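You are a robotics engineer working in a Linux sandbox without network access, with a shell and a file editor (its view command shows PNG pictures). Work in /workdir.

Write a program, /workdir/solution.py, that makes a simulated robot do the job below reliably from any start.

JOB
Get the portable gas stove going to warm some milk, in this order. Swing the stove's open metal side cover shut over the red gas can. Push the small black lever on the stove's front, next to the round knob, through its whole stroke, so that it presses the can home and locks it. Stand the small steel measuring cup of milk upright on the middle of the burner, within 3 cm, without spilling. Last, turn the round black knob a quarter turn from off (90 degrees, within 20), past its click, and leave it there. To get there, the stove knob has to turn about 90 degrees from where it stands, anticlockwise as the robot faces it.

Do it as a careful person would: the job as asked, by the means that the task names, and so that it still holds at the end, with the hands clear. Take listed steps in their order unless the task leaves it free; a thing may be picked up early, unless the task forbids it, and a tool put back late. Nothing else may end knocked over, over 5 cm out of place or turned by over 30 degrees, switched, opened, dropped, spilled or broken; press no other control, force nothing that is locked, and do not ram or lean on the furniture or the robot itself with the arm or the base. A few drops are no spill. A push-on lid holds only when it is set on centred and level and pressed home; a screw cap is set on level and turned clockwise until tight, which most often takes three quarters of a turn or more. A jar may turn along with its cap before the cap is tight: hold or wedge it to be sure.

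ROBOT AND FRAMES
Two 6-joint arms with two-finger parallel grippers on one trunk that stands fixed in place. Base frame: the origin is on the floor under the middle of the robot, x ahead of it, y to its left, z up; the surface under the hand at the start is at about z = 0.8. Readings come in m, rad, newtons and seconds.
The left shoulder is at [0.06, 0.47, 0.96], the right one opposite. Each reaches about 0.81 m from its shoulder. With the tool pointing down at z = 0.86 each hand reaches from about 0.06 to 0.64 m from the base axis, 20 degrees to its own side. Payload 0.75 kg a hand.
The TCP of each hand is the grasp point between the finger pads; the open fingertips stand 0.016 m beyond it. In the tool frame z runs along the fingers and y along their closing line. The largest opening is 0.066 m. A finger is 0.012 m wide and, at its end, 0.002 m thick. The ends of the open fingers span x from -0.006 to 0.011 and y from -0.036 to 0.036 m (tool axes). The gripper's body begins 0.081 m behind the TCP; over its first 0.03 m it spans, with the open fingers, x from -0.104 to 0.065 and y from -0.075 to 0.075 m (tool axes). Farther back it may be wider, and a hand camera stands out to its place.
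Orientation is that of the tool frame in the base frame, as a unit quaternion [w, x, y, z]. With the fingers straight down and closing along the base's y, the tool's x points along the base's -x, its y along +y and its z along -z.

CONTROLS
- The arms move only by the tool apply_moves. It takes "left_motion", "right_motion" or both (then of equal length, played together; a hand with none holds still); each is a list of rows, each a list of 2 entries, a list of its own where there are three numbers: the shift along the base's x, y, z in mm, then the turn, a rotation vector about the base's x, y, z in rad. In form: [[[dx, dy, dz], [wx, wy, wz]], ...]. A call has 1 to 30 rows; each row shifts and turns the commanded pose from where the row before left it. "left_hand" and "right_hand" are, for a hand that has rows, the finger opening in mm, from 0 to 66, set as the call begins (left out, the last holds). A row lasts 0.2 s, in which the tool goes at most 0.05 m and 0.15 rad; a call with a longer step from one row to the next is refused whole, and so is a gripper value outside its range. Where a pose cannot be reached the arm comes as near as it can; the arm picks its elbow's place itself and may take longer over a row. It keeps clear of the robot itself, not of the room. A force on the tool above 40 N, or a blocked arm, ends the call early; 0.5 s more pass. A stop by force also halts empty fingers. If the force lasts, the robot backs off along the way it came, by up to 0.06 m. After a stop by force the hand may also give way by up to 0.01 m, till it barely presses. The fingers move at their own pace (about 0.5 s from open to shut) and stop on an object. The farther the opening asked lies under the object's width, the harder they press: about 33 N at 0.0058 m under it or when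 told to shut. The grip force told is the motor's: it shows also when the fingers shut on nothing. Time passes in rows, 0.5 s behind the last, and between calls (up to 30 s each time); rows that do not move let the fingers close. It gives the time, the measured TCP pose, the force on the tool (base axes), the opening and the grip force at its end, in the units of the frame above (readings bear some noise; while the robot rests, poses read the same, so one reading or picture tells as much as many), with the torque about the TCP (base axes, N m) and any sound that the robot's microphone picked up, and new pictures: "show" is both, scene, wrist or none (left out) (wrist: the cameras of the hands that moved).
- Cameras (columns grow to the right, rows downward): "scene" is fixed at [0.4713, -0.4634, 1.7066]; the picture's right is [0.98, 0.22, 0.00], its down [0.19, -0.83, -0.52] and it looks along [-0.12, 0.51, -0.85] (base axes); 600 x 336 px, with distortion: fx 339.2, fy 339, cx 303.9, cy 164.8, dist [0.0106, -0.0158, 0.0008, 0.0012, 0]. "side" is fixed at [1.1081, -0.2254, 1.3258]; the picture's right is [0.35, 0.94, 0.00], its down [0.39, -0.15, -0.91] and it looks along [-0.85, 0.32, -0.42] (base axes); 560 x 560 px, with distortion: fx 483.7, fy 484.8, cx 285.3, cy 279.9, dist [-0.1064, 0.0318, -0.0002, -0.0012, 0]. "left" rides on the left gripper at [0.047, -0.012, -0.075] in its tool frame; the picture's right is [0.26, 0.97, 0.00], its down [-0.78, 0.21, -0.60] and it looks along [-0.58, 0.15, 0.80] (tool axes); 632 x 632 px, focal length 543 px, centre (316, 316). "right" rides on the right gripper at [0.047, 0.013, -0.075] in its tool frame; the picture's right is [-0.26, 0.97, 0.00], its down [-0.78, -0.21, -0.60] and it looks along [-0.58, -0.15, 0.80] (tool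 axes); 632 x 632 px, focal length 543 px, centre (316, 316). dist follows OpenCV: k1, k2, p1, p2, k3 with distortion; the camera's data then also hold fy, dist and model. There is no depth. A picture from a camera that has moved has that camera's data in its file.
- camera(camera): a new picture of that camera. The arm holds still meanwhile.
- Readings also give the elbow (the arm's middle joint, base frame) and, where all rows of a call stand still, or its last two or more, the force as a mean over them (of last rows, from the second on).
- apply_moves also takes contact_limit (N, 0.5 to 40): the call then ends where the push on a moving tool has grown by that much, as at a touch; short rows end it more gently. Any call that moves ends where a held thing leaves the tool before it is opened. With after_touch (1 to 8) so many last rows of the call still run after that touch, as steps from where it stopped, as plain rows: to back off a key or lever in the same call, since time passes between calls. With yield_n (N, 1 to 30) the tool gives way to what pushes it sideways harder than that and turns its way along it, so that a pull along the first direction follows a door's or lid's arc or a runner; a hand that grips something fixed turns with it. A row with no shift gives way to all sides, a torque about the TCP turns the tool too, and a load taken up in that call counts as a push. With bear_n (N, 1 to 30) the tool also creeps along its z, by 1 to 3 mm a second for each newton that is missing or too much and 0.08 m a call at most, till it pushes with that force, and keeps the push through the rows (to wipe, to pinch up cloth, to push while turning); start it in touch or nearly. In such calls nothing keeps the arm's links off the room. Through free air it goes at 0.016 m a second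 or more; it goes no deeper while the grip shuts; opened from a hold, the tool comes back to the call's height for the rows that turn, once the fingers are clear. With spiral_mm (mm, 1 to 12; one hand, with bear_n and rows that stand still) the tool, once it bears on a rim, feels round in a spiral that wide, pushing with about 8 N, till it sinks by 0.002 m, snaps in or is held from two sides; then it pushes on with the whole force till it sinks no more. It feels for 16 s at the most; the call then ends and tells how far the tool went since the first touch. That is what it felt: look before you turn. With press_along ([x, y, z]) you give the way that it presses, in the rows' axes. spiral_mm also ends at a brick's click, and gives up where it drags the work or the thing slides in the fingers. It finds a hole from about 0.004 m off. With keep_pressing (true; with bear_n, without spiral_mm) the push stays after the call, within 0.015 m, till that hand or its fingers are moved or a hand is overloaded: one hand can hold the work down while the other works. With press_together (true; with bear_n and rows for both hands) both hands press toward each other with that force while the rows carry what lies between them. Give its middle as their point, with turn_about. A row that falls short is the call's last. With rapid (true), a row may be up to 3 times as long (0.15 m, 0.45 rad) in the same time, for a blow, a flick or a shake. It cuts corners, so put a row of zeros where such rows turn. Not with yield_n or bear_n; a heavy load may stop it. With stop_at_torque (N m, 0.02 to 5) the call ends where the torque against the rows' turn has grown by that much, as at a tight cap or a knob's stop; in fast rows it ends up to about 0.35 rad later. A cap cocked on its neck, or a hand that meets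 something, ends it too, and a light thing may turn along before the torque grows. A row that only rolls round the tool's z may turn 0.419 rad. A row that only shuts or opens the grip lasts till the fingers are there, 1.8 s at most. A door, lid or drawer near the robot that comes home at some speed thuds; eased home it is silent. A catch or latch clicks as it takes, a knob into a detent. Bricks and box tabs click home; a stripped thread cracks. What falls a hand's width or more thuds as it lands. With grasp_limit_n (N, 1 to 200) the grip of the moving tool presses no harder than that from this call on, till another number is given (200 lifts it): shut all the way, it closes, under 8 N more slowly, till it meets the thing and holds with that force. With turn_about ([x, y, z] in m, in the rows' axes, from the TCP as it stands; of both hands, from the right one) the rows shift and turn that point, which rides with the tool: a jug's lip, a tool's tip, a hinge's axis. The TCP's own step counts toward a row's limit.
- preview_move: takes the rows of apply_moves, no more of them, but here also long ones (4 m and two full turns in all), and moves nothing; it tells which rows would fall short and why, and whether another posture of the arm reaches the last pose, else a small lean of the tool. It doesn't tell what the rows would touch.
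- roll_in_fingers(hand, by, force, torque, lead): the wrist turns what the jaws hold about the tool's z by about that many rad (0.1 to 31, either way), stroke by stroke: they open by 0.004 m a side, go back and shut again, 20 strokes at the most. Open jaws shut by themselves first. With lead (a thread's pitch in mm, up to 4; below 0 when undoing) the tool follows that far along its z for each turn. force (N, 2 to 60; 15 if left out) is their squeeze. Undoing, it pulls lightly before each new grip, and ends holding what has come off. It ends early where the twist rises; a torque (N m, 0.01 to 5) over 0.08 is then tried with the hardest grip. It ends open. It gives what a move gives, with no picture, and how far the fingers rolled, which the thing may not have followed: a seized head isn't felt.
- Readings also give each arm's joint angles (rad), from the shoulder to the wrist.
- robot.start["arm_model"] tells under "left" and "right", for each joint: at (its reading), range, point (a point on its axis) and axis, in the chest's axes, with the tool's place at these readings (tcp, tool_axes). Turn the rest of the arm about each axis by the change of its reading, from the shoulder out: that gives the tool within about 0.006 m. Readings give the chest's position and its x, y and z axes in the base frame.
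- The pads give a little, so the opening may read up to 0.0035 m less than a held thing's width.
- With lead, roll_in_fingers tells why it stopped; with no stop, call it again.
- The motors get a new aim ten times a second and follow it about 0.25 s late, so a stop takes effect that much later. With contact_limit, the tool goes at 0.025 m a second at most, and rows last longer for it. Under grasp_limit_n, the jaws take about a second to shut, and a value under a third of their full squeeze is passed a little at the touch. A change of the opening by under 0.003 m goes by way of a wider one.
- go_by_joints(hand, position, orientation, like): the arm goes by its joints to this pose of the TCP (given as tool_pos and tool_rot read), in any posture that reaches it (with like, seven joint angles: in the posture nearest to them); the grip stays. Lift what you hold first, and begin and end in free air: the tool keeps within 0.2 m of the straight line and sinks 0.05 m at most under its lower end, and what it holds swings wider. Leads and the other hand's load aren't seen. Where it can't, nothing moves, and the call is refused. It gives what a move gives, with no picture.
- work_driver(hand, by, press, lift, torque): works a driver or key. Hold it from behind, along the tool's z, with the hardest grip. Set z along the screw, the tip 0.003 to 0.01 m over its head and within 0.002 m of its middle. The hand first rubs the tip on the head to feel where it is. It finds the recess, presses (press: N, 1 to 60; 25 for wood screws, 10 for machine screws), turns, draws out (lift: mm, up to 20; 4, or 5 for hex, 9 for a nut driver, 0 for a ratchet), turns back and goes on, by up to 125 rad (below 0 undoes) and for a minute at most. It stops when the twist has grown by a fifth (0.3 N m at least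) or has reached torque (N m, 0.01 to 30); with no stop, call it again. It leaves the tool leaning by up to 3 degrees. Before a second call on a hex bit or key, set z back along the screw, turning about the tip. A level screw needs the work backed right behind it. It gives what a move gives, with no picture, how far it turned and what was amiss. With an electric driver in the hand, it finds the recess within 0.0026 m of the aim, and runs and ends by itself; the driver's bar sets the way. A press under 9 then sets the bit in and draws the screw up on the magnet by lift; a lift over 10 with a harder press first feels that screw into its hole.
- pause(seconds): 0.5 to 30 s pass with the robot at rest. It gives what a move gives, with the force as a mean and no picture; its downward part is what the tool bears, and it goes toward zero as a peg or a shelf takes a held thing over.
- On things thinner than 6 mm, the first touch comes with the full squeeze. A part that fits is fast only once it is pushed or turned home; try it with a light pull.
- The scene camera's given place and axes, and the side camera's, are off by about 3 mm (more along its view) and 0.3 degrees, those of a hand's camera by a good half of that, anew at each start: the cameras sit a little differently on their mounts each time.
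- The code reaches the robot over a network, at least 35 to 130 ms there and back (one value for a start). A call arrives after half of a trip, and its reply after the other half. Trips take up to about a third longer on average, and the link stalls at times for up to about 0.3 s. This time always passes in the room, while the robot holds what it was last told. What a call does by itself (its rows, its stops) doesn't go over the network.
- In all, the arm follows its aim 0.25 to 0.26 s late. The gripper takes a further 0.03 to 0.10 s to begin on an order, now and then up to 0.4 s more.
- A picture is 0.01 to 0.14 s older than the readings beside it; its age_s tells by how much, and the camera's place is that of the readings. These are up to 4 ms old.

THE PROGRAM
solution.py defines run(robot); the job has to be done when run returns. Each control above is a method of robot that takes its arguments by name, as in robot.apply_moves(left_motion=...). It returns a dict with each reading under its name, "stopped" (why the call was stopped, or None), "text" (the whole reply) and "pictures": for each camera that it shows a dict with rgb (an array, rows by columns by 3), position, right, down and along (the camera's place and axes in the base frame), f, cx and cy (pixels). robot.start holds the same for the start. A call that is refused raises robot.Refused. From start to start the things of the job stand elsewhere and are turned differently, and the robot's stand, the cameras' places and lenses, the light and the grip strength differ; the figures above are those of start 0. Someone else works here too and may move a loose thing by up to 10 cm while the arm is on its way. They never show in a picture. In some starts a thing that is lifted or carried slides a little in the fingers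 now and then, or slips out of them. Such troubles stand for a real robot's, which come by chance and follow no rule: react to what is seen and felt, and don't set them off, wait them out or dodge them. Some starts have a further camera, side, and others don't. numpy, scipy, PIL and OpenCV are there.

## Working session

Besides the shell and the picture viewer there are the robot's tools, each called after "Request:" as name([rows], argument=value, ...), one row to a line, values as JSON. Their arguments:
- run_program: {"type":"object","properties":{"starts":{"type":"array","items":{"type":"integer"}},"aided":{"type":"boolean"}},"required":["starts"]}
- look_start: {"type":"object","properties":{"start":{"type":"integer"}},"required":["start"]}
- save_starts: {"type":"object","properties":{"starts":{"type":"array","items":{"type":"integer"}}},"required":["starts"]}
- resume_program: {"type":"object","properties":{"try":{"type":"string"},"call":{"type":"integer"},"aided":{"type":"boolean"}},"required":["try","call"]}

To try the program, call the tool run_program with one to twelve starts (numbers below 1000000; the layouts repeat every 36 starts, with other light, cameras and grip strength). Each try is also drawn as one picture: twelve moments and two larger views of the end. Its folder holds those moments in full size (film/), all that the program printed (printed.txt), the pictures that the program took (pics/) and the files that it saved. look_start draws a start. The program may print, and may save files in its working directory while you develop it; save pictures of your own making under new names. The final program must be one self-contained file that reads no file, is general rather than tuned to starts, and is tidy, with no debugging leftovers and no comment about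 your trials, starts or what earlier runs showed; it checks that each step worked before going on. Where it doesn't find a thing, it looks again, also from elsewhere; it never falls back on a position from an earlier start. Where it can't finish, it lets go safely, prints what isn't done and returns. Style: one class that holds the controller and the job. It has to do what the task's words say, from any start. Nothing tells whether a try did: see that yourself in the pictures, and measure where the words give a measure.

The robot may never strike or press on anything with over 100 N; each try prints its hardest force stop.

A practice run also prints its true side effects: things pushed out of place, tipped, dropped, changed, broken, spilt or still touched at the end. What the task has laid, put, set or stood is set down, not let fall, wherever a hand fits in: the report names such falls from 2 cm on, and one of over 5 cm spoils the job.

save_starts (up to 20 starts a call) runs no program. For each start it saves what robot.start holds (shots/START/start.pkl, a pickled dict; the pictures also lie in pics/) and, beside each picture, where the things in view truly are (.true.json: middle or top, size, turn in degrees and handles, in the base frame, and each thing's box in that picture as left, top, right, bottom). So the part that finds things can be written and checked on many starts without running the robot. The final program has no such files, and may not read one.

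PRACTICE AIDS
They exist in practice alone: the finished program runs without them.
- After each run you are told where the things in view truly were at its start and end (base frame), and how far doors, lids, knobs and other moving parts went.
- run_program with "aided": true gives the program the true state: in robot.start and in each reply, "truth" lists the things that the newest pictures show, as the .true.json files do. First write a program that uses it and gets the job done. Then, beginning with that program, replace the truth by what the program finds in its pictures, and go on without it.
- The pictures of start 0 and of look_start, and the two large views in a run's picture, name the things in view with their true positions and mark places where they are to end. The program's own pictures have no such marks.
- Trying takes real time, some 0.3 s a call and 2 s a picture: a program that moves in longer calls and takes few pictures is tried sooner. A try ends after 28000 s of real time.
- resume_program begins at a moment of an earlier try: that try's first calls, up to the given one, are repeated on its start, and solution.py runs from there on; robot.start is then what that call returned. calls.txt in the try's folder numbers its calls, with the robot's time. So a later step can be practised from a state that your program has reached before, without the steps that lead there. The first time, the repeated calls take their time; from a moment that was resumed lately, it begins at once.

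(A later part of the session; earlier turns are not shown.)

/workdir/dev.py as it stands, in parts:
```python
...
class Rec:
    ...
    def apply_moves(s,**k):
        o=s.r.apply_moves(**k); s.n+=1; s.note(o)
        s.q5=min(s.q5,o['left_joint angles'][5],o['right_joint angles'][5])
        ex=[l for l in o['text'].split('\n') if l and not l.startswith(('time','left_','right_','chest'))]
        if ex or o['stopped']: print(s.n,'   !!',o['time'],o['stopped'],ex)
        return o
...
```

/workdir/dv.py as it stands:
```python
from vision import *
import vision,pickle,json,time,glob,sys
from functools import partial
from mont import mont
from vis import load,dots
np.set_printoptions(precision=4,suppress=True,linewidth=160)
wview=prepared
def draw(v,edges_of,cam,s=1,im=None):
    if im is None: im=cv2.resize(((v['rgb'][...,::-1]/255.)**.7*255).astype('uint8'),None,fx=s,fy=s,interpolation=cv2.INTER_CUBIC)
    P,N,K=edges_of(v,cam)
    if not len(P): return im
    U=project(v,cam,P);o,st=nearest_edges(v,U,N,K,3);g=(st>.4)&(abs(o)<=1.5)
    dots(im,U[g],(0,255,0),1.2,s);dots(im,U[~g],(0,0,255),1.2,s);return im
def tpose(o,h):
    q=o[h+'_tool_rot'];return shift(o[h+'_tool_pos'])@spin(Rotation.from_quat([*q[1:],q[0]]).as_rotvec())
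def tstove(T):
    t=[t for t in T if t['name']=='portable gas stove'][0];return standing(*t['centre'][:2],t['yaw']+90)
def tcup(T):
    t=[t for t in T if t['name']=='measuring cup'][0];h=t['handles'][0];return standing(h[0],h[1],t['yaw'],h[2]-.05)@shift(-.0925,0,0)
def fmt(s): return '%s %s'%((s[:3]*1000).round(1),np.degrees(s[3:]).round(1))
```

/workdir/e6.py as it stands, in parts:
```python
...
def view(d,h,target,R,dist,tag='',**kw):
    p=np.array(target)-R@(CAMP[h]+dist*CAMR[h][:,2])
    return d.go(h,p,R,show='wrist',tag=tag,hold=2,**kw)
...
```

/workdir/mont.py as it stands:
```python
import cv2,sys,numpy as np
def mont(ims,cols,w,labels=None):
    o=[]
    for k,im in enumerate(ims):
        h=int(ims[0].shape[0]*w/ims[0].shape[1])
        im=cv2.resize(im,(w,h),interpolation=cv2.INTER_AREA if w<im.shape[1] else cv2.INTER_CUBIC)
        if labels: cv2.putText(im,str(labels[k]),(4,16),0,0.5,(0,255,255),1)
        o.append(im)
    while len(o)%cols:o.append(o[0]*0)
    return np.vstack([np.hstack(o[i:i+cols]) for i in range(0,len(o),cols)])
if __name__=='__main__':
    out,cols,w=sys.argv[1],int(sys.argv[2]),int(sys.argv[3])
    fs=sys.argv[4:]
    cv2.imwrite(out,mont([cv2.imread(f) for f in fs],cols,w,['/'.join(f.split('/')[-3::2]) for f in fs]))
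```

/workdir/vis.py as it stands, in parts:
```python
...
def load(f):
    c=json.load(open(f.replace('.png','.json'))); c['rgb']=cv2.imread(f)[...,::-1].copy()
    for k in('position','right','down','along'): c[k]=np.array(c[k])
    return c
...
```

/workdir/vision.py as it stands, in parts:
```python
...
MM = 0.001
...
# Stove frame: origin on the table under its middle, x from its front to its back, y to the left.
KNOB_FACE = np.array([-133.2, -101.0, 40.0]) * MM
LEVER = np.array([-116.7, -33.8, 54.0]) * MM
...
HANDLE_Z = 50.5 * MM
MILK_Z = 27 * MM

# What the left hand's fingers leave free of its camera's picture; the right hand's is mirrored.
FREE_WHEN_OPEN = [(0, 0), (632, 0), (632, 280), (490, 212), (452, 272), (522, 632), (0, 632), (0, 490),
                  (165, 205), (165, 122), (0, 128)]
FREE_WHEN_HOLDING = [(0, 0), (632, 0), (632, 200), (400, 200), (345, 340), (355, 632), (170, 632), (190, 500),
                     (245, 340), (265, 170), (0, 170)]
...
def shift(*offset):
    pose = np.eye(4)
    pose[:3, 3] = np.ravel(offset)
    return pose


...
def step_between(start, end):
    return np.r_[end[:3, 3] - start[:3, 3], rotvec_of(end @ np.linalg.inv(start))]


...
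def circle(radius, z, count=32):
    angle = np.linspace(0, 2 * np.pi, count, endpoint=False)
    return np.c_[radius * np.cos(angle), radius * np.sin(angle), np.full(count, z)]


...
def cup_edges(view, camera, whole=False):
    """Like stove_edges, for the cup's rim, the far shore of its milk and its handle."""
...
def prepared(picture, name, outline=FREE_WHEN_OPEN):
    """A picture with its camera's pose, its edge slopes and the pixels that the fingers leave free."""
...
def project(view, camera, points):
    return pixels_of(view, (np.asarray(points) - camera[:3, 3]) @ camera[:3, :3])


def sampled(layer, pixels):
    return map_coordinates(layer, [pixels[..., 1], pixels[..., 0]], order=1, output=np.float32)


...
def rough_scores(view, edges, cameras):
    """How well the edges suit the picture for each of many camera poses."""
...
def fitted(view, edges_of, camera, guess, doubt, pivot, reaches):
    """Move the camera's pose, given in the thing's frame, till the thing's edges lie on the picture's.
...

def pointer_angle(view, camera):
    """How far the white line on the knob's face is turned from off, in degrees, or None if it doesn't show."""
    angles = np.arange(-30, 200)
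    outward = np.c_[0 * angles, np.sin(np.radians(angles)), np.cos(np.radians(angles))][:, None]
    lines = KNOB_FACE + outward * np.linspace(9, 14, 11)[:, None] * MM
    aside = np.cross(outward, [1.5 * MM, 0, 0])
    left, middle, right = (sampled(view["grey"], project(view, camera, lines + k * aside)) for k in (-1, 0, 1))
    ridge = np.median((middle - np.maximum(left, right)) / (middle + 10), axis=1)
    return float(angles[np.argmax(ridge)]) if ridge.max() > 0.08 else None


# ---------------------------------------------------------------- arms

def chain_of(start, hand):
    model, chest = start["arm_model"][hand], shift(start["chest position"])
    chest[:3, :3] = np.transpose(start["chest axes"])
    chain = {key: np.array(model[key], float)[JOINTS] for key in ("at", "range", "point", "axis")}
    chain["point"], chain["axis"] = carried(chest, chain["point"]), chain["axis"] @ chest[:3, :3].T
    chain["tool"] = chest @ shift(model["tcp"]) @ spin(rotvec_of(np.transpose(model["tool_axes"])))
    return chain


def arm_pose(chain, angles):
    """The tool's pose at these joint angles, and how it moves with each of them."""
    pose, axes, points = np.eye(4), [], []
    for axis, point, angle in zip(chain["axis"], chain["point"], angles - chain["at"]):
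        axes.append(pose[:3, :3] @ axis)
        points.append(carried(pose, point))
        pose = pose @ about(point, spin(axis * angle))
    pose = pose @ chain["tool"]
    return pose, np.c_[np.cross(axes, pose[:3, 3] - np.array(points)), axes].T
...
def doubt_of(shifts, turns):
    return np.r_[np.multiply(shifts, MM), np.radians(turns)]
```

```bash
cd /workdir; cat runs/010_start19/out.txt | sed 's/  */ /g'
```

```text
1 !! 1.8 None ["left joints allow a turn about the tool's z of: [3.316, -2.618]"]
2 !! 2.6 None ["left joints allow a turn about the tool's z of: [3.316, -2.618]"]
3 !! 5.5 None ["right joints allow a turn about the tool's z of: [2.618, -3.316]"]
4 !! 6.3 None ["right joints allow a turn about the tool's z of: [2.618, -3.316]"]
5 t6 spot stove False True [0.552 0.2543 0.8 ]
6 !! 13.9 None ["left joints allow a turn about the tool's z of: [3.316, -2.618]"]
7 !! 14.7 None ["left joints allow a turn about the tool's z of: [3.316, -2.618]"]
8 !! 15.5 None ["left joints allow a turn about the tool's z of: [3.316, -2.618]"]
8 t16 look stove left 0.64 innov [ 4.7 5.8 -1.8] [ 2.5 -4.6 -3.7] at [0.556 0.252 0.8 ] -0 err [5.6 2.3 0.2] [ 0. 0. -0.1]
8 t16 seems cover_open [227, 142]
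9 !! 18.6 None ["left joints allow a turn about the tool's z of: [2.967, -3.142]"]
10 !! 19.4 None ["left joints allow a turn about the tool's z of: [2.967, -3.142]"]
10 t19 look stove left 0.63 innov [-3.1 -4.7 -2.7] [ 0.9 -1.3 -0. ] at [0.557 0.253 0.8 ] -1 err [7.4 2.7 0.5] [ 0. 0. -0.5]
11 !! 22.1 None ["left joints allow a turn about the tool's z of: [2.967, -3.142]"]
12 !! 23.3 None ["left joints allow a turn about the tool's z of: [2.793, -3.142]"]
13 !! 24.5 None ["left joints allow a turn about the tool's z of: [2.793, -3.142]"]
14 !! 27.2 None ["left joints allow a turn about the tool's z of: [3.142, -2.793]", 'heard: click']
15 !! 28.4 None ["left joints allow a turn about the tool's z of: [3.142, -2.793]"]
16 !! 29.6 None ["left joints allow a turn about the tool's z of: [3.142, -2.793]"]
17 !! 31.4 None ["left joints allow a turn about the tool's z of: [3.316, -2.618]"]
18 !! 32.2 None ["left joints allow a turn about the tool's z of: [3.316, -2.618]"]
19 !! 33.0 None ["left joints allow a turn about the tool's z of: [3.316, -2.618]"]
19 t33 look stove left 0.75 innov [ 1.2 -1.2 0.9] [0.5 0.5 0.2] at [0.557 0.253 0.8 ] -1 err [6.9 2.9 0.4] [ 0. 0. -0.5]
19 t33 seems cover_open [143, 358]
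20 !! 36.1 None ["left joints allow a turn about the tool's z of: [4.014, -1.92]"]
21 !! 36.9 None ["left joints allow a turn about the tool's z of: [4.014, -1.92]"]
21 t37 look stove left 0.60 innov [ 3.1 -2.7 0.8] [0.9 0.5 0.6] at [0.557 0.254 0.801] -1 err [7.4 3.8 0.7] [ 0. 0. -1.2]
21 t37 seems lever_down [240, 275]
22 !! 38.8 None ["left joints allow a turn about the tool's z of: [4.014, -1.92]"]
23 !! 39.6 None ["left joints allow a turn about the tool's z of: [4.014, -1.92]"]
23 t40 look stove left 0.58 innov [ 0.9 -0.6 1.8] [-0.5 0.2 0.2] at [0.557 0.254 0.801] -1 err [7.1 3.6 0.7] [ 0. 0. -1.]
24 !! 41.5 None ["left joints allow a turn about the tool's z of: [4.014, -1.92]"]
25 !! 42.7 None ["left joints allow a turn about the tool's z of: [4.014, -1.92]"]
26 !! 44.1 None ["left joints allow a turn about the tool's z of: [4.189, -1.92]"]
27 !! 45.0 None ["left joints allow a turn about the tool's z of: [4.189, -1.92]"]
28 !! 45.8 None ["left joints allow a turn about the tool's z of: [4.189, -1.92]"]
29 !! 46.6 None ["left joints allow a turn about the tool's z of: [4.014, -1.92]"]
30 !! 47.4 None ["left joints allow a turn about the tool's z of: [4.189, -1.92]"]
30 t47 move left 5 0.0015 [-0.2 -1. 1.4] [-0.5 -0.1 0.2] [4.6, -4.6, 4.8]
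31 !! 48.4 None ["left joints allow a turn about the tool's z of: [4.189, -1.92]"]
31 t48 close lever 14.2 33.2
32 !! 50.6 None ["left joints allow a turn about the tool's z of: [4.189, -1.745]", 'heard: click']
32 t51 touch [-0.2 -0.4 4.7] [-0.1 -0. 0.3] [-1.4, -1.4, 10.4] 14.200000000000001
33 !! 51.4 None ["left joints allow a turn about the tool's z of: [4.189, -1.745]"]
33 t51 touch [ 0.2 -0.1 8.1] [-0.2 -0.3 0.3] [-4.9, 0.6, 19.6] 14.200000000000001
34 !! 52.2 None ["left joints allow a turn about the tool's z of: [4.189, -1.745]"]
34 t52 touch [ 0.4 -0.2 11.9] [-0.3 -0.5 0.2] [-9.8, 3.3, 25.7] 14.3
35 !! 53.0 None ["left joints allow a turn about the tool's z of: [4.189, -1.745]"]
36 !! 54.0 None ["left joints allow a turn about the tool's z of: [4.189, -1.745]"]
37 !! 55.9 None ["left joints allow a turn about the tool's z of: [4.014, -1.92]"]
38 !! 56.9 None ["left joints allow a turn about the tool's z of: [4.014, -1.92]"]
39 !! 57.9 None ["left joints allow a turn about the tool's z of: [4.014, -1.92]"]
40 !! 58.7 None ["left joints allow a turn about the tool's z of: [4.014, -1.92]"]
40 t59 look stove left 0.62 innov [-0. -0.7 0.3] [0.6 0.3 0.3] at [0.557 0.254 0.801] -1 err [7.3 4.2 0.6] [ 0. 0. -1.3]
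40 t59 seems lever_down [309, 267]
41 !! 62.3 None ["left joints allow a turn about the tool's z of: [3.316, -2.618]"]
42 !! 63.1 None ["left joints allow a turn about the tool's z of: [3.316, -2.618]"]
43 t63 spot cup False True [ 0.481 -0.0886 0.8 ]
43 t63 plan right 15 [0.42 0. 0.8 ]
44 !! 77.4 None ["right joints allow a turn about the tool's z of: [4.189, -1.92]"]
45 !! 78.2 None ["right joints allow a turn about the tool's z of: [4.189, -1.92]"]
46 !! 79.0 None ["right joints allow a turn about the tool's z of: [4.189, -1.92]"]
46 t79 look cup right 0.86 innov [0.1 4.3 1. ] [-3.9 4. -3. ] at [ 0.478 -0.088 0.8 ] -91 err [-0.7 0.4 -0. ] [-0. -0. -1.1]
46 t79 plan right 15 [0.42 0. 0.8 ]
47 !! 80.5 None ["right joints allow a turn about the tool's z of: [4.014, -1.92]"]
48 !! 81.3 None ["right joints allow a turn about the tool's z of: [4.014, -1.92]"]
48 t81 look cup right 0.83 innov [-0.1 1.5 0.3] [-0.3 0.1 0.1] at [ 0.477 -0.089 0.8 ] -91 err [-1.7 -0.4 0. ] [-0. -0. -1.1]
49 !! 82.5 None ["right joints allow a turn about the tool's z of: [4.014, -1.92]"]
50 !! 83.5 None ["right joints allow a turn about the tool's z of: [4.014, -1.92]"]
51 !! 84.9 None ["right joints allow a turn about the tool's z of: [4.189, -1.92]"]
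52 !! 85.9 None ["right joints allow a turn about the tool's z of: [4.189, -1.92]"]
53 !! 86.7 None ["right joints allow a turn about the tool's z of: [4.189, -1.92]"]
54 !! 87.5 None ["right joints allow a turn about the tool's z of: [4.189, -1.92]"]
55 !! 88.3 None ["right joints allow a turn about the tool's z of: [4.189, -1.92]"]
55 t88 move right 5 0.0015 [-1.6 0.2 -0.4] [-0.2 0.2 0. ] [-4.7, -3.0, -6.7]
56 !! 89.8 None ["right joints allow a turn about the tool's z of: [4.189, -1.92]"]
56 t90 close cup's handle 15.4 32.8
57 !! 90.6 None ["right joints allow a turn about the tool's z of: [4.189, -1.92]"]
57 t91 held right 15.4 [ 0.4774 -0.0889 0.8002] tilt 0.0 grip [63.8 0. 49.5] ('err', '[-1.2 -0.4 -0.8] [-0. -0. -0.1]', 0, 0.8)
58 !! 91.9 None ["right joints allow a turn about the tool's z of: [4.014, -1.92]"]
59 !! 92.7 None ["right joints allow a turn about the tool's z of: [4.014, -1.92]"]
60 !! 93.5 None ["right joints allow a turn about the tool's z of: [4.014, -1.92]"]
60 t94 held right 15.4 [ 0.479 -0.0883 0.8277] tilt 0.5 grip [63.8 0. 49.5] ('err', '[-0.6 0.2 -0.3] [-0. -0.5 -0.2]', 0, 0.827)
61 !! 100.0 None ["right joints allow a turn about the tool's z of: [1.745, -4.189]"]
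62 !! 100.8 None ["right joints allow a turn about the tool's z of: [1.745, -4.189]"]
62 t101 held right 15.4 [ 0.4202 -0.0042 0.825 ] tilt 3.7 grip [63.8 0. 49.5] ('err', '[-5.3 1.2 -2. ] [-3.7 -0.1 -0.4]', 4, 0.824)
63 !! 102.1 None ["right joints allow a turn about the tool's z of: [1.745, -4.189]"]
64 !! 102.9 None ["right joints allow a turn about the tool's z of: [1.745, -4.189]"]
65 !! 103.9 None ["right joints allow a turn about the tool's z of: [1.745, -4.189]"]
66 !! 104.7 None ["right joints allow a turn about the tool's z of: [1.745, -4.189]"]
66 t105 move right 4 0.002 [-0.3 -0.6 0.2] [-0.1 -0.1 -0. ] [8.1, 14.5, -5.9]
67 !! 105.5 None ["right joints allow a turn about the tool's z of: [1.745, -4.189]"]
67 t106 held right 15.4 [0.4196 0. 0.8113] tilt 0.3 grip [63.8 0. 49.5] ('err', '[-4.9 5. -1.7] [ 0. -0.3 -0. ]', 0, 0.812)
68 !! 107.2 None ["right joints allow a turn about the tool's z of: [1.745, -4.189]"]
69 !! 108.2 None ["right joints allow a turn about the tool's z of: [1.745, -4.189]"]
70 !! 109.0 None ["right joints allow a turn about the tool's z of: [1.745, -4.189]"]
70 t109 held right 15.4 [ 0.4196 -0.0018 0.7983] tilt 0.1 grip [63.8 0. 49.5] ('err', '[-4.9 4.2 -1.7] [ 0. 0.1 -0.1]', 0, 0.8)
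71 !! 110.5 None ["right joints allow a turn about the tool's z of: [1.745, -4.189]"]
72 !! 112.2 None ["right joints allow a turn about the tool's z of: [1.92, -4.189]"]
73 !! 113.2 None ["right joints allow a turn about the tool's z of: [1.92, -4.189]"]
73 t113 plan left 15 [0.5672 0.2949 0.8856]
74 !! 116.4 None ["right joints allow a turn about the tool's z of: [2.618, -3.316]"]
75 !! 117.2 None ["right joints allow a turn about the tool's z of: [2.618, -3.316]"]
76 !! 120.2 None ["left joints allow a turn about the tool's z of: [4.189, -1.745]"]
77 !! 121.0 None ["left joints allow a turn about the tool's z of: [4.189, -1.745]"]
78 !! 121.8 None ["left joints allow a turn about the tool's z of: [4.189, -1.745]"]
78 t122 look cup left 0.85 innov [9.9 2.6 0.7] [-0.6 -1. 0.8] at [ 0.426 -0.003 0.8 ] 179 err [1.6 4.3 0.1] [-0. -0. -1.1]
78 t122 plan left 15 [0.5656 0.2925 0.8855]
79 !! 123.4 None ["left joints allow a turn about the tool's z of: [4.189, -1.745]"]
80 !! 124.2 None ["left joints allow a turn about the tool's z of: [4.189, -1.745]"]
80 t124 look cup left 0.84 innov [1.5 0.8 0.2] [-0.3 -0.6 0.1] at [ 0.426 -0.002 0.8 ] 179 err [1.7 4.9 0. ] [-0. -0. -1.2]
81 !! 125.6 None ["left joints allow a turn about the tool's z of: [4.189, -1.745]"]
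82 !! 126.6 None ["left joints allow a turn about the tool's z of: [4.189, -1.745]"]
83 !! 127.8 None ["left joints allow a turn about the tool's z of: [4.189, -1.745]"]
84 !! 128.7 None ["left joints allow a turn about the tool's z of: [4.189, -1.745]"]
85 !! 129.5 None ["left joints allow a turn about the tool's z of: [4.189, -1.745]"]
86 !! 130.3 None ["left joints allow a turn about the tool's z of: [4.189, -1.745]"]
86 t130 move left 4 0.0015 [-0.9 0.6 -0.3] [ 0.4 0.2 -0.2] [-8.2, 12.3, -1.1]
87 !! 131.3 None ["left joints allow a turn about the tool's z of: [4.189, -1.745]"]
87 t131 close cup's handle 14.0 32.8
88 !! 132.1 None ["left joints allow a turn about the tool's z of: [4.189, -1.745]"]
88 t132 held left 14.0 [ 0.4265 -0.0023 0.8002] tilt 0.2 grip [64.9 -0.1 49. ] ('err', '[1. 3.7 0.2] [-0.1 -0.1 -1.2]', 0, 0.8)
89 !! 135.0 None ["left joints allow a turn about the tool's z of: [4.014, -1.92]"]
90 !! 135.9 None ["left joints allow a turn about the tool's z of: [4.189, -1.92]"]
91 !! 136.7 None ["left joints allow a turn about the tool's z of: [4.189, -1.92]"]
91 t137 held left 14.0 [ 0.4282 -0.0041 0.9256] tilt 0.2 grip [64.9 -0.1 49. ] ('err', '[ 0.7 1.9 -0.4] [-0.1 0.2 -1.4]', 0, 0.925)
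92 !! 141.6 None ["left joints allow a turn about the tool's z of: [2.443, -3.665]"]
93 !! 142.6 None ["left joints allow a turn about the tool's z of: [2.443, -3.665]"]
94 !! 143.6 None ["left joints allow a turn about the tool's z of: [2.443, -3.665]"]
95 !! 144.4 None ["left joints allow a turn about the tool's z of: [2.443, -3.665]"]
95 t144 held left 14.0 [0.5654 0.2934 0.92 ] tilt 0.3 grip [64.9 -0.1 49. ] ('err', '[ 2.2 5. -2. ] [ 0.3 0.1 -0.6]', 1, 0.919)
96 !! 145.9 None ["left joints allow a turn about the tool's z of: [2.443, -3.665]"]
97 !! 146.7 None ["left joints allow a turn about the tool's z of: [2.443, -3.665]"]
97 t147 held left 14.0 [0.5638 0.2926 0.8953] tilt 0.2 grip [64.9 -0.1 49. ] ('err', '[ 1.6 4.1 -0.7] [ 0.2 -0. -0.7]', 1, 0.894)
98 !! 148.2 None ["left joints allow a turn about the tool's z of: [2.443, -3.665]"]
99 !! 149.0 None ["left joints allow a turn about the tool's z of: [2.443, -3.665]"]
99 t149 held left 14.0 [0.5647 0.2919 0.8856] tilt 0.3 grip [64.9 -0.1 49. ] ('err', '[ 2.5 4.5 -0.4] [-0.1 -0.3 -0.6]', 1, 0.885)
100 !! 150.1 None ["left joints allow a turn about the tool's z of: [2.443, -3.665]"]
101 !! 151.8 None ["left joints allow a turn about the tool's z of: [2.443, -3.491]"]
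102 !! 152.8 None ["left joints allow a turn about the tool's z of: [2.443, -3.491]"]
103 !! 154.6 None ["left joints allow a turn about the tool's z of: [2.967, -2.967]"]
104 !! 155.4 None ["left joints allow a turn about the tool's z of: [2.967, -2.967]"]
104 t155 look stove left 0.66 innov [ 2.1 -1.3 -0.9] [ 0.5 -0. 0.1] at [0.554 0.252 0.801] -1 err [4.2 2.2 0.6] [ 0. 0. -1.4]
104 t155 look cup left 0.78 innov [-1.7 1.6 -2.2] [-0.5 -0.6 0.6] at [0.565 0.291 0.887] 133 err [2.7 2.8 1.9] [-0.7 -0.2 -1.3]
104 t155 stands True [ 0.8 -1.9 1.4] 0.8
105 !! 158.7 None ["left joints allow a turn about the tool's z of: [4.014, -1.92]"]
106 !! 159.8 None ["left joints allow a turn about the tool's z of: [4.014, -1.92]"]
107 !! 160.6 None ["left joints allow a turn about the tool's z of: [4.014, -1.92]"]
107 t161 look stove left 0.64 innov [-1.4 1. -1.5] [-0.1 -0.9 -0.4] at [0.555 0.252 0.801] -1 err [4.8 2.3 0.5] [ 0. 0.1 -1.2]
107 t161 knob est 1 true 0.0
108 !! 163.3 None ["left joints allow a turn about the tool's z of: [4.363, -1.571]"]
109 !! 164.2 None ["left joints allow a turn about the tool's z of: [4.363, -1.571]"]
110 !! 165.0 None ["left joints allow a turn about the tool's z of: [4.363, -1.571]"]
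110 t165 look stove left 0.54 innov [-1.5 -0.1 -0.5] [-0. -0.4 0.3] at [0.556 0.252 0.801] -1 err [5.7 1.8 0.8] [ 0. 0.1 -1. ]
111 !! 166.9 None ["left joints allow a turn about the tool's z of: [4.363, -1.571]"]
112 !! 167.9 None ["left joints allow a turn about the tool's z of: [4.363, -1.571]"]
113 !! 169.3 None ["left joints allow a turn about the tool's z of: [4.363, -1.571]"]
114 !! 170.1 None ["left joints allow a turn about the tool's z of: [4.363, -1.571]"]
115 !! 170.9 None ["left joints allow a turn about the tool's z of: [4.363, -1.571]"]
116 !! 171.7 None ["left joints allow a turn about the tool's z of: [4.363, -1.571]"]
116 t172 move left 4 0.0015 [ 0.2 0.9 -0.9] [ 0.1 0.1 -0. ] [1.4, 0.5, -8.2]
117 !! 173.2 None ["left joints allow a turn about the tool's z of: [4.363, -1.571]"]
117 t173 close knob 39.7 33.2
118 !! 175.9 None ["left joints allow a turn about the tool's z of: [4.712, -1.396]"]
118 t176 touch [-0.1 0.1 -0.5] [0.5 0.1 0.2] [9.1, -12.8, 0.3] 39.699999999999996
119 !! 176.7 None ["left joints allow a turn about the tool's z of: [4.712, -1.396]"]
120 !! 177.7 None ["left joints allow a turn about the tool's z of: [4.712, -1.396]"]
121 !! 179.1 None ["left joints allow a turn about the tool's z of: [4.538, -1.396]"]
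122 !! 179.9 None ["left joints allow a turn about the tool's z of: [4.538, -1.396]"]
122 t180 knob rolled to 30
122 t180 knob est 30 true 29.6
123 !! 181.7 None ["left joints allow a turn about the tool's z of: [4.363, -1.745]"]
124 !! 182.5 None ["left joints allow a turn about the tool's z of: [4.363, -1.745]"]
124 t182 look stove left 0.56 innov [ 0.9 -0.4 -0.6] [ 0.2 -0.1 0.4] at [0.556 0.252 0.801] -1 err [5.7 1.6 0.9] [ 0. 0.1 -1.3]
125 !! 184.3 None ["left joints allow a turn about the tool's z of: [4.363, -1.745]"]
126 !! 185.3 None ["left joints allow a turn about the tool's z of: [4.363, -1.571]"]
127 !! 186.1 None ["left joints allow a turn about the tool's z of: [4.363, -1.571]"]
128 !! 187.3 None ["left joints allow a turn about the tool's z of: [4.363, -1.571]"]
129 !! 188.8 None ["left joints allow a turn about the tool's z of: [4.363, -1.571]"]
129 t189 close knob 39.4 32.5
130 !! 191.5 None ["left joints allow a turn about the tool's z of: [4.712, -1.396]"]
130 t192 touch [-0.9 -0.1 -0.5] [0.4 0.5 0.1] [7.7, -13.7, -5.1] 39.4
131 !! 192.3 None ["left joints allow a turn about the tool's z of: [4.712, -1.396]"]
132 !! 193.3 None ["left joints allow a turn about the tool's z of: [4.712, -1.396]"]
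133 !! 194.7 None ["left joints allow a turn about the tool's z of: [4.538, -1.396]"]
134 !! 195.7 None ["left joints allow a turn about the tool's z of: [4.538, -1.396]"]
134 t196 knob rolled to 60
134 t196 knob est 60 true 58.6
135 !! 197.5 None ["left joints allow a turn about the tool's z of: [4.363, -1.745]"]
136 !! 198.3 None ["left joints allow a turn about the tool's z of: [4.363, -1.745]"]
136 t198 look stove left 0.55 innov [ 0.6 -0.6 -0.5] [ 0.2 -0.1 0.2] at [0.556 0.252 0.801] -1 err [5.7 1.8 0.9] [ 0. 0.1 -1.5]
137 !! 200.1 None ["left joints allow a turn about the tool's z of: [4.363, -1.745]"]
138 !! 201.1 None ["left joints allow a turn about the tool's z of: [4.363, -1.571]"]
139 !! 202.5 None ["left joints allow a turn about the tool's z of: [4.363, -1.571]"]
140 !! 203.5 None ["left joints allow a turn about the tool's z of: [4.363, -1.571]"]
140 t204 close knob 40.2 33.5
141 !! 206.1 None ["left joints allow a turn about the tool's z of: [4.712, -1.396]", 'heard: click']
141 t206 touch [-0.8 -0.2 -0.5] [0. 0.2 0.2] [8.3, -13.1, -5.0] 40.199999999999996
142 !! 206.9 None ["left joints allow a turn about the tool's z of: [4.712, -1.396]"]
143 !! 207.9 None ["left joints allow a turn about the tool's z of: [4.712, -1.396]"]
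144 !! 209.4 None ["left joints allow a turn about the tool's z of: [4.538, -1.396]"]
145 !! 210.4 None ["left joints allow a turn about the tool's z of: [4.538, -1.396]"]
145 t210 knob rolled to 90
146 !! 211.6 None ["left joints allow a turn about the tool's z of: [4.014, -1.92]"]
147 !! 212.4 None ["left joints allow a turn about the tool's z of: [4.014, -1.92]"]
147 t212 look stove left 0.63 innov [-0.1 1.6 -1.5] [-0.5 -1. -0.7] at [0.556 0.252 0.801] -1 err [6.2 1.6 1. ] [ 0. 0.1 -1.3]
147 t212 knob est 106 true 88.7
148 !! 214.6 None ["left joints allow a turn about the tool's z of: [4.538, -1.571]"]
149 !! 215.4 None ["left joints allow a turn about the tool's z of: [4.538, -1.571]"]
149 t215 look stove left 0.57 innov [ 2.5 -0.8 -1.2] [ 0.8 -0.1 0.4] at [0.555 0.252 0.801] -2 err [5.5 1.7 1.1] [ 0. 0.1 -1.5]
150 !! 217.1 None ["left joints allow a turn about the tool's z of: [4.538, -1.571]"]
151 !! 218.1 None ["left joints allow a turn about the tool's z of: [4.538, -1.396]"]
152 !! 219.0 None ["left joints allow a turn about the tool's z of: [4.538, -1.396]"]
153 !! 220.2 None ["left joints allow a turn about the tool's z of: [4.538, -1.396]"]
154 !! 221.0 None ["left joints allow a turn about the tool's z of: [4.538, -1.396]"]
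155 !! 222.5 None ["left joints allow a turn about the tool's z of: [4.538, -1.396]"]
155 t222 close knob 40.2 32.8
156 !! 225.1 None ["left joints allow a turn about the tool's z of: [4.363, -1.571]", 'heard: click']
156 t225 touch [ 0.6 -0.2 0.2] [-0.7 0.2 -0. ] [-10.1, 14.7, 3.4] 40.199999999999996
157 !! 225.9 None ["left joints allow a turn about the tool's z of: [4.363, -1.571]"]
158 !! 226.9 None ["left joints allow a turn about the tool's z of: [4.363, -1.571]"]
159 !! 228.3 None ["left joints allow a turn about the tool's z of: [4.363, -1.571]"]
160 !! 229.4 None ["left joints allow a turn about the tool's z of: [4.363, -1.571]"]
160 t229 knob rolled to 91
161 !! 231.1 None ["left joints allow a turn about the tool's z of: [4.014, -1.92]"]
162 !! 231.9 None ["left joints allow a turn about the tool's z of: [4.014, -1.92]"]
162 t232 look stove left 0.62 innov [-0.7 1.9 -1.1] [-0.7 -1.1 -0.7] at [0.557 0.251 0.801] -1 err [6.5 1.2 1.1] [ 0. 0.1 -1.4]
163 !! 235.1 None ["left joints allow a turn about the tool's z of: [3.316, -2.618]"]
164 !! 235.9 None ["left joints allow a turn about the tool's z of: [3.316, -2.618]"]
Done: the stove is on, with the cup on its burner.
164 t236 knob 92.0 minq5 0.569 [ 1.9 0.1 -0.2 -5.3 -1.9 -2.7] [-2. 0.4 -0.1 5.2 1. 0.6]
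```

View /workdir/runs/010_start19/film.png

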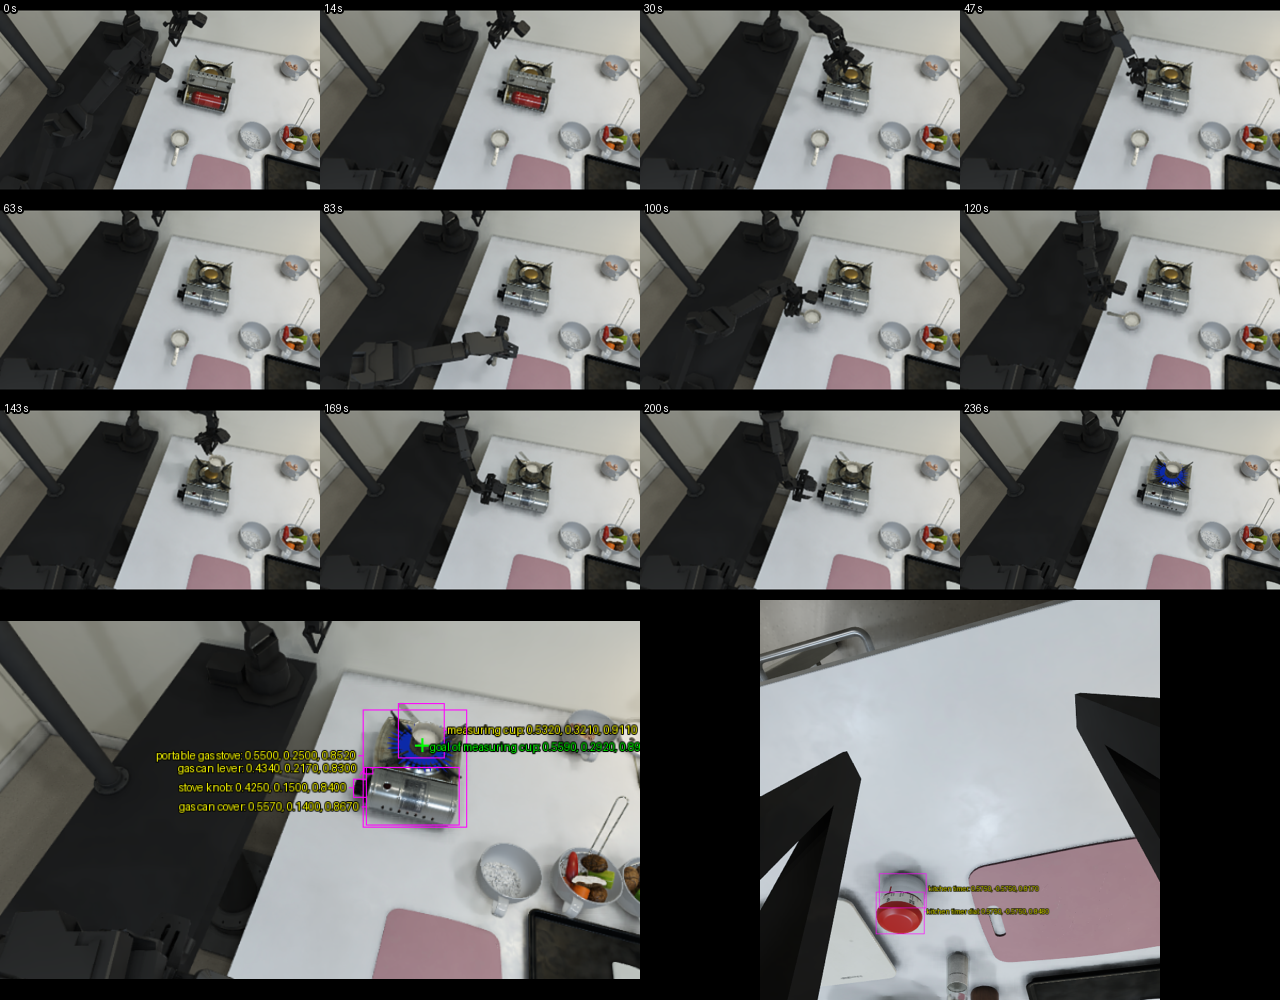

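```bash
cd /workdir && sed -i "s/l.startswith(('time','left_','right_','chest'))/l.startswith(('time','left_','right_','chest','left joints allow','right joints allow'))/" dev.py && cat >> dv.py <<'E'
def views(run):
    V=pickle.load(open(f'runs/{run}/views.pkl','rb'))
    for d in V: d['pic']['rgb']=cv2.imdecode(d['png'],1)
    return V
def pv(d): return prepared(d['pic'],d['hand'],FREE_WHEN_HOLDING if d['held'] else FREE_WHEN_OPEN)
def face(v,cam,s=8):
    g=np.arange(-22*s,22*s)/s*MM;Y,Z=np.meshgrid(-g,-g);P=KNOB_FACE+np.stack([0*Y,Y,Z],-1)
    im=sampled(v['pic_grey'] if 'pic_grey' in v else v['grey'],project(v,cam,P));im=cv2.cvtColor(((im/160).clip(0,1)**.6*255).astype('uint8'),cv2.COLOR_GRAY2BGR)
    for r in(0,9,14):cv2.circle(im,(22*s,22*s),r*s+1,(0,160,0),1)
    return im
E
python3 - <<'E'
from dv import *
V=[d for d in views('010_start19') if d['n']>105]
ims=[face(pv(d),d['fit']['stove']) for d in V];lab=[d['T']['stove knob']['now'] for d in V]
cv2.imwrite('v/a.png',mont(ims+[V[4]['pic']['rgb'][...,::-1]],4,352,lab+['']))
E
```

```text
(no output)
```

View /workdir/v/a.png

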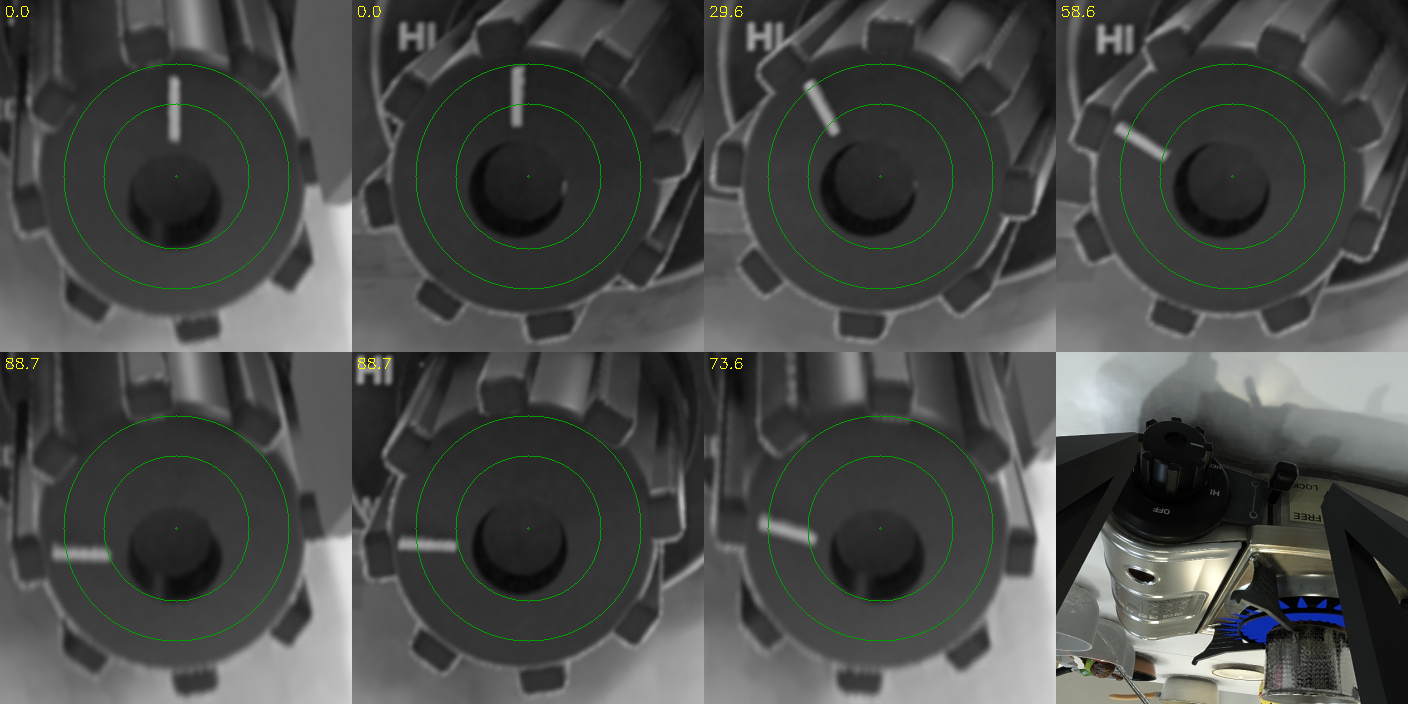

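```bash
cd /workdir && python3 - <<'E'
s=open('vision.py').read()
a=s.index('def pointer_angle');b=s.index('# ---------------------------------------------------------------- arms')
s=s[:a]+'''def pointer_angle(view, camera):
    """How far the white line on the knob's face is turned from off, in degrees, or None if it doesn't show."""
    play = np.arange(-2.5, 2.6, 0.5)
    angles, ys, zs = np.array(np.meshgrid(np.arange(-20, 190, 2), play, play)).reshape(3, -1)
    outward = np.c_[0 * angles, np.sin(np.radians(angles)), np.cos(np.radians(angles))][:, None]
    lines = KNOB_FACE + (np.c_[0 * ys, ys, zs][:, None] + outward * np.linspace(8.3, 14.7, 9)[:, None]) * MM
    aside = np.cross(outward, [1.3 * MM, 0, 0])
    left, middle, right = (sampled(view["grey"], project(view, camera, lines + k * aside)) for k in (-1, 0, 1))
    ridge = (middle - np.maximum(left, right)) / (np.maximum(left, right) + 15)
    scores = ridge.mean(axis=1) - ridge.std(axis=1)
    best = np.argmax(scores * (1 - 0.01 * (ys ** 2 + zs ** 2)))
    return angles[best] if scores[best] > 0.15 else None


def fitted_in_fingers(view, guess):
    """The hand camera's pose in the frame of the held cup, which can only slide and swing between the pads."""
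    slides = np.arange(-16, 16.1, 1) * MM
    xs, zs, swings = np.array(np.meshgrid(slides, slides, np.radians(np.arange(-24, 24.1, 1.5)))).reshape(3, -1)
    moves = np.tile(np.eye(4), (len(xs), 1, 1))
    moves[:, :3, :3] = Rotation.from_rotvec(np.outer(swings, [0, 1, 0])).as_matrix()
    moves[:, :3, 3] = HANDLE_GRIP + np.c_[xs, 0 * xs, zs]
    cameras = moves @ shift(-HANDLE_GRIP) @ guess
    scores = rough_scores(view, cup_edges(view, guess), cameras)
    doubt = doubt_of([6, 2, 6], [1, 8, 2])
    fits = [fitted(view, cup_edges, camera, guess, doubt, HANDLE_GRIP, (16, 8, 4))
            for camera in (guess, cameras[np.argmax(scores)])]
    return fits[1] if fits[1].score > fits[0].score + 0.05 else fits[0]


'''+s[b:]
s=s.replace('KNOB_FACE = np.array([-133.2,','KNOB_FACE = np.array([-135.2,').replace('MILK_Z = 27 * MM\n','MILK_Z = 27 * MM\nHANDLE_GRIP = np.array([64.0, 0.0, 49.0]) * MM\n')
open('vision.py','w').write(s)
E
cat > t6.py <<'E'
from dv import *
ims=[];lab=[]
for run in sys.argv[1:]:
  V=views(run)
  for d in V:
    if d['build'][2] and 'stove' in d.get('fit',{}): print(d['T'].get('stove knob',{}).get('now'),pointer_angle(pv(d),d['fit']['stove']),end='; ')
  print()
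  for d in V:
    if not d['held']: continue
    v=pv(d);g=np.linalg.inv(d['tool']@d['grip']['cup'])@d['cam'];t=time.time();f=fitted_in_fingers(v,g)
    m=np.linalg.inv(d['cam'])@d['tool']
    print(d['n'],d['hand'],'%.2f'%f.score,fmt(step_between(g@m,f.camera@m)),'%.1f'%(time.time()-t));ims.append(draw(v,cup_edges,f.camera));lab.append(d['n'])
cv2.imwrite('v/a.png',mont(ims[1::4],3,520,lab[1::4]))
E
python3 t6.py 010_start19
```

```text
0.0 None; 0.0 0.0; 0.0 0.0; 29.6 28.0; 58.6 56.0; 88.7 88.0; 88.7 88.0; 73.6 72.0; 
57 right 0.75 [2.2 1.3 2.5] [-0.6 -0.2  1.5] 0.1
60 right 0.75 [2.4 1.1 2.7] [-0.1 -0.3  1.6] 0.1
62 right 0.70 [-1.4  0.6  1. ] [-0.1  0.4  0.6] 0.1
67 right 0.73 [0.2 0.6 2.2] [-0.7  0.1 -0.2] 0.1
70 right 0.73 [0.3 0.5 2.2] [-0.9 -0.1 -0.3] 0.1
88 left 0.74 [-0.6  0.7 -0.6] [-0.2  0.2  1.1] 0.1
91 left 0.77 [-0.4  0.9 -0.5] [0.4 0.2 1.1] 0.1
95 left 0.76 [ 0.1  1.1 -0.1] [-0.   0.2  0.7] 0.1
97 left 0.70 [-4.7  0.3 -3.3] [-0.4  1.5 -1.4] 0.1
99 left 0.71 [-4.  0. -3.] [0.  1.2 0.2] 0.1
```

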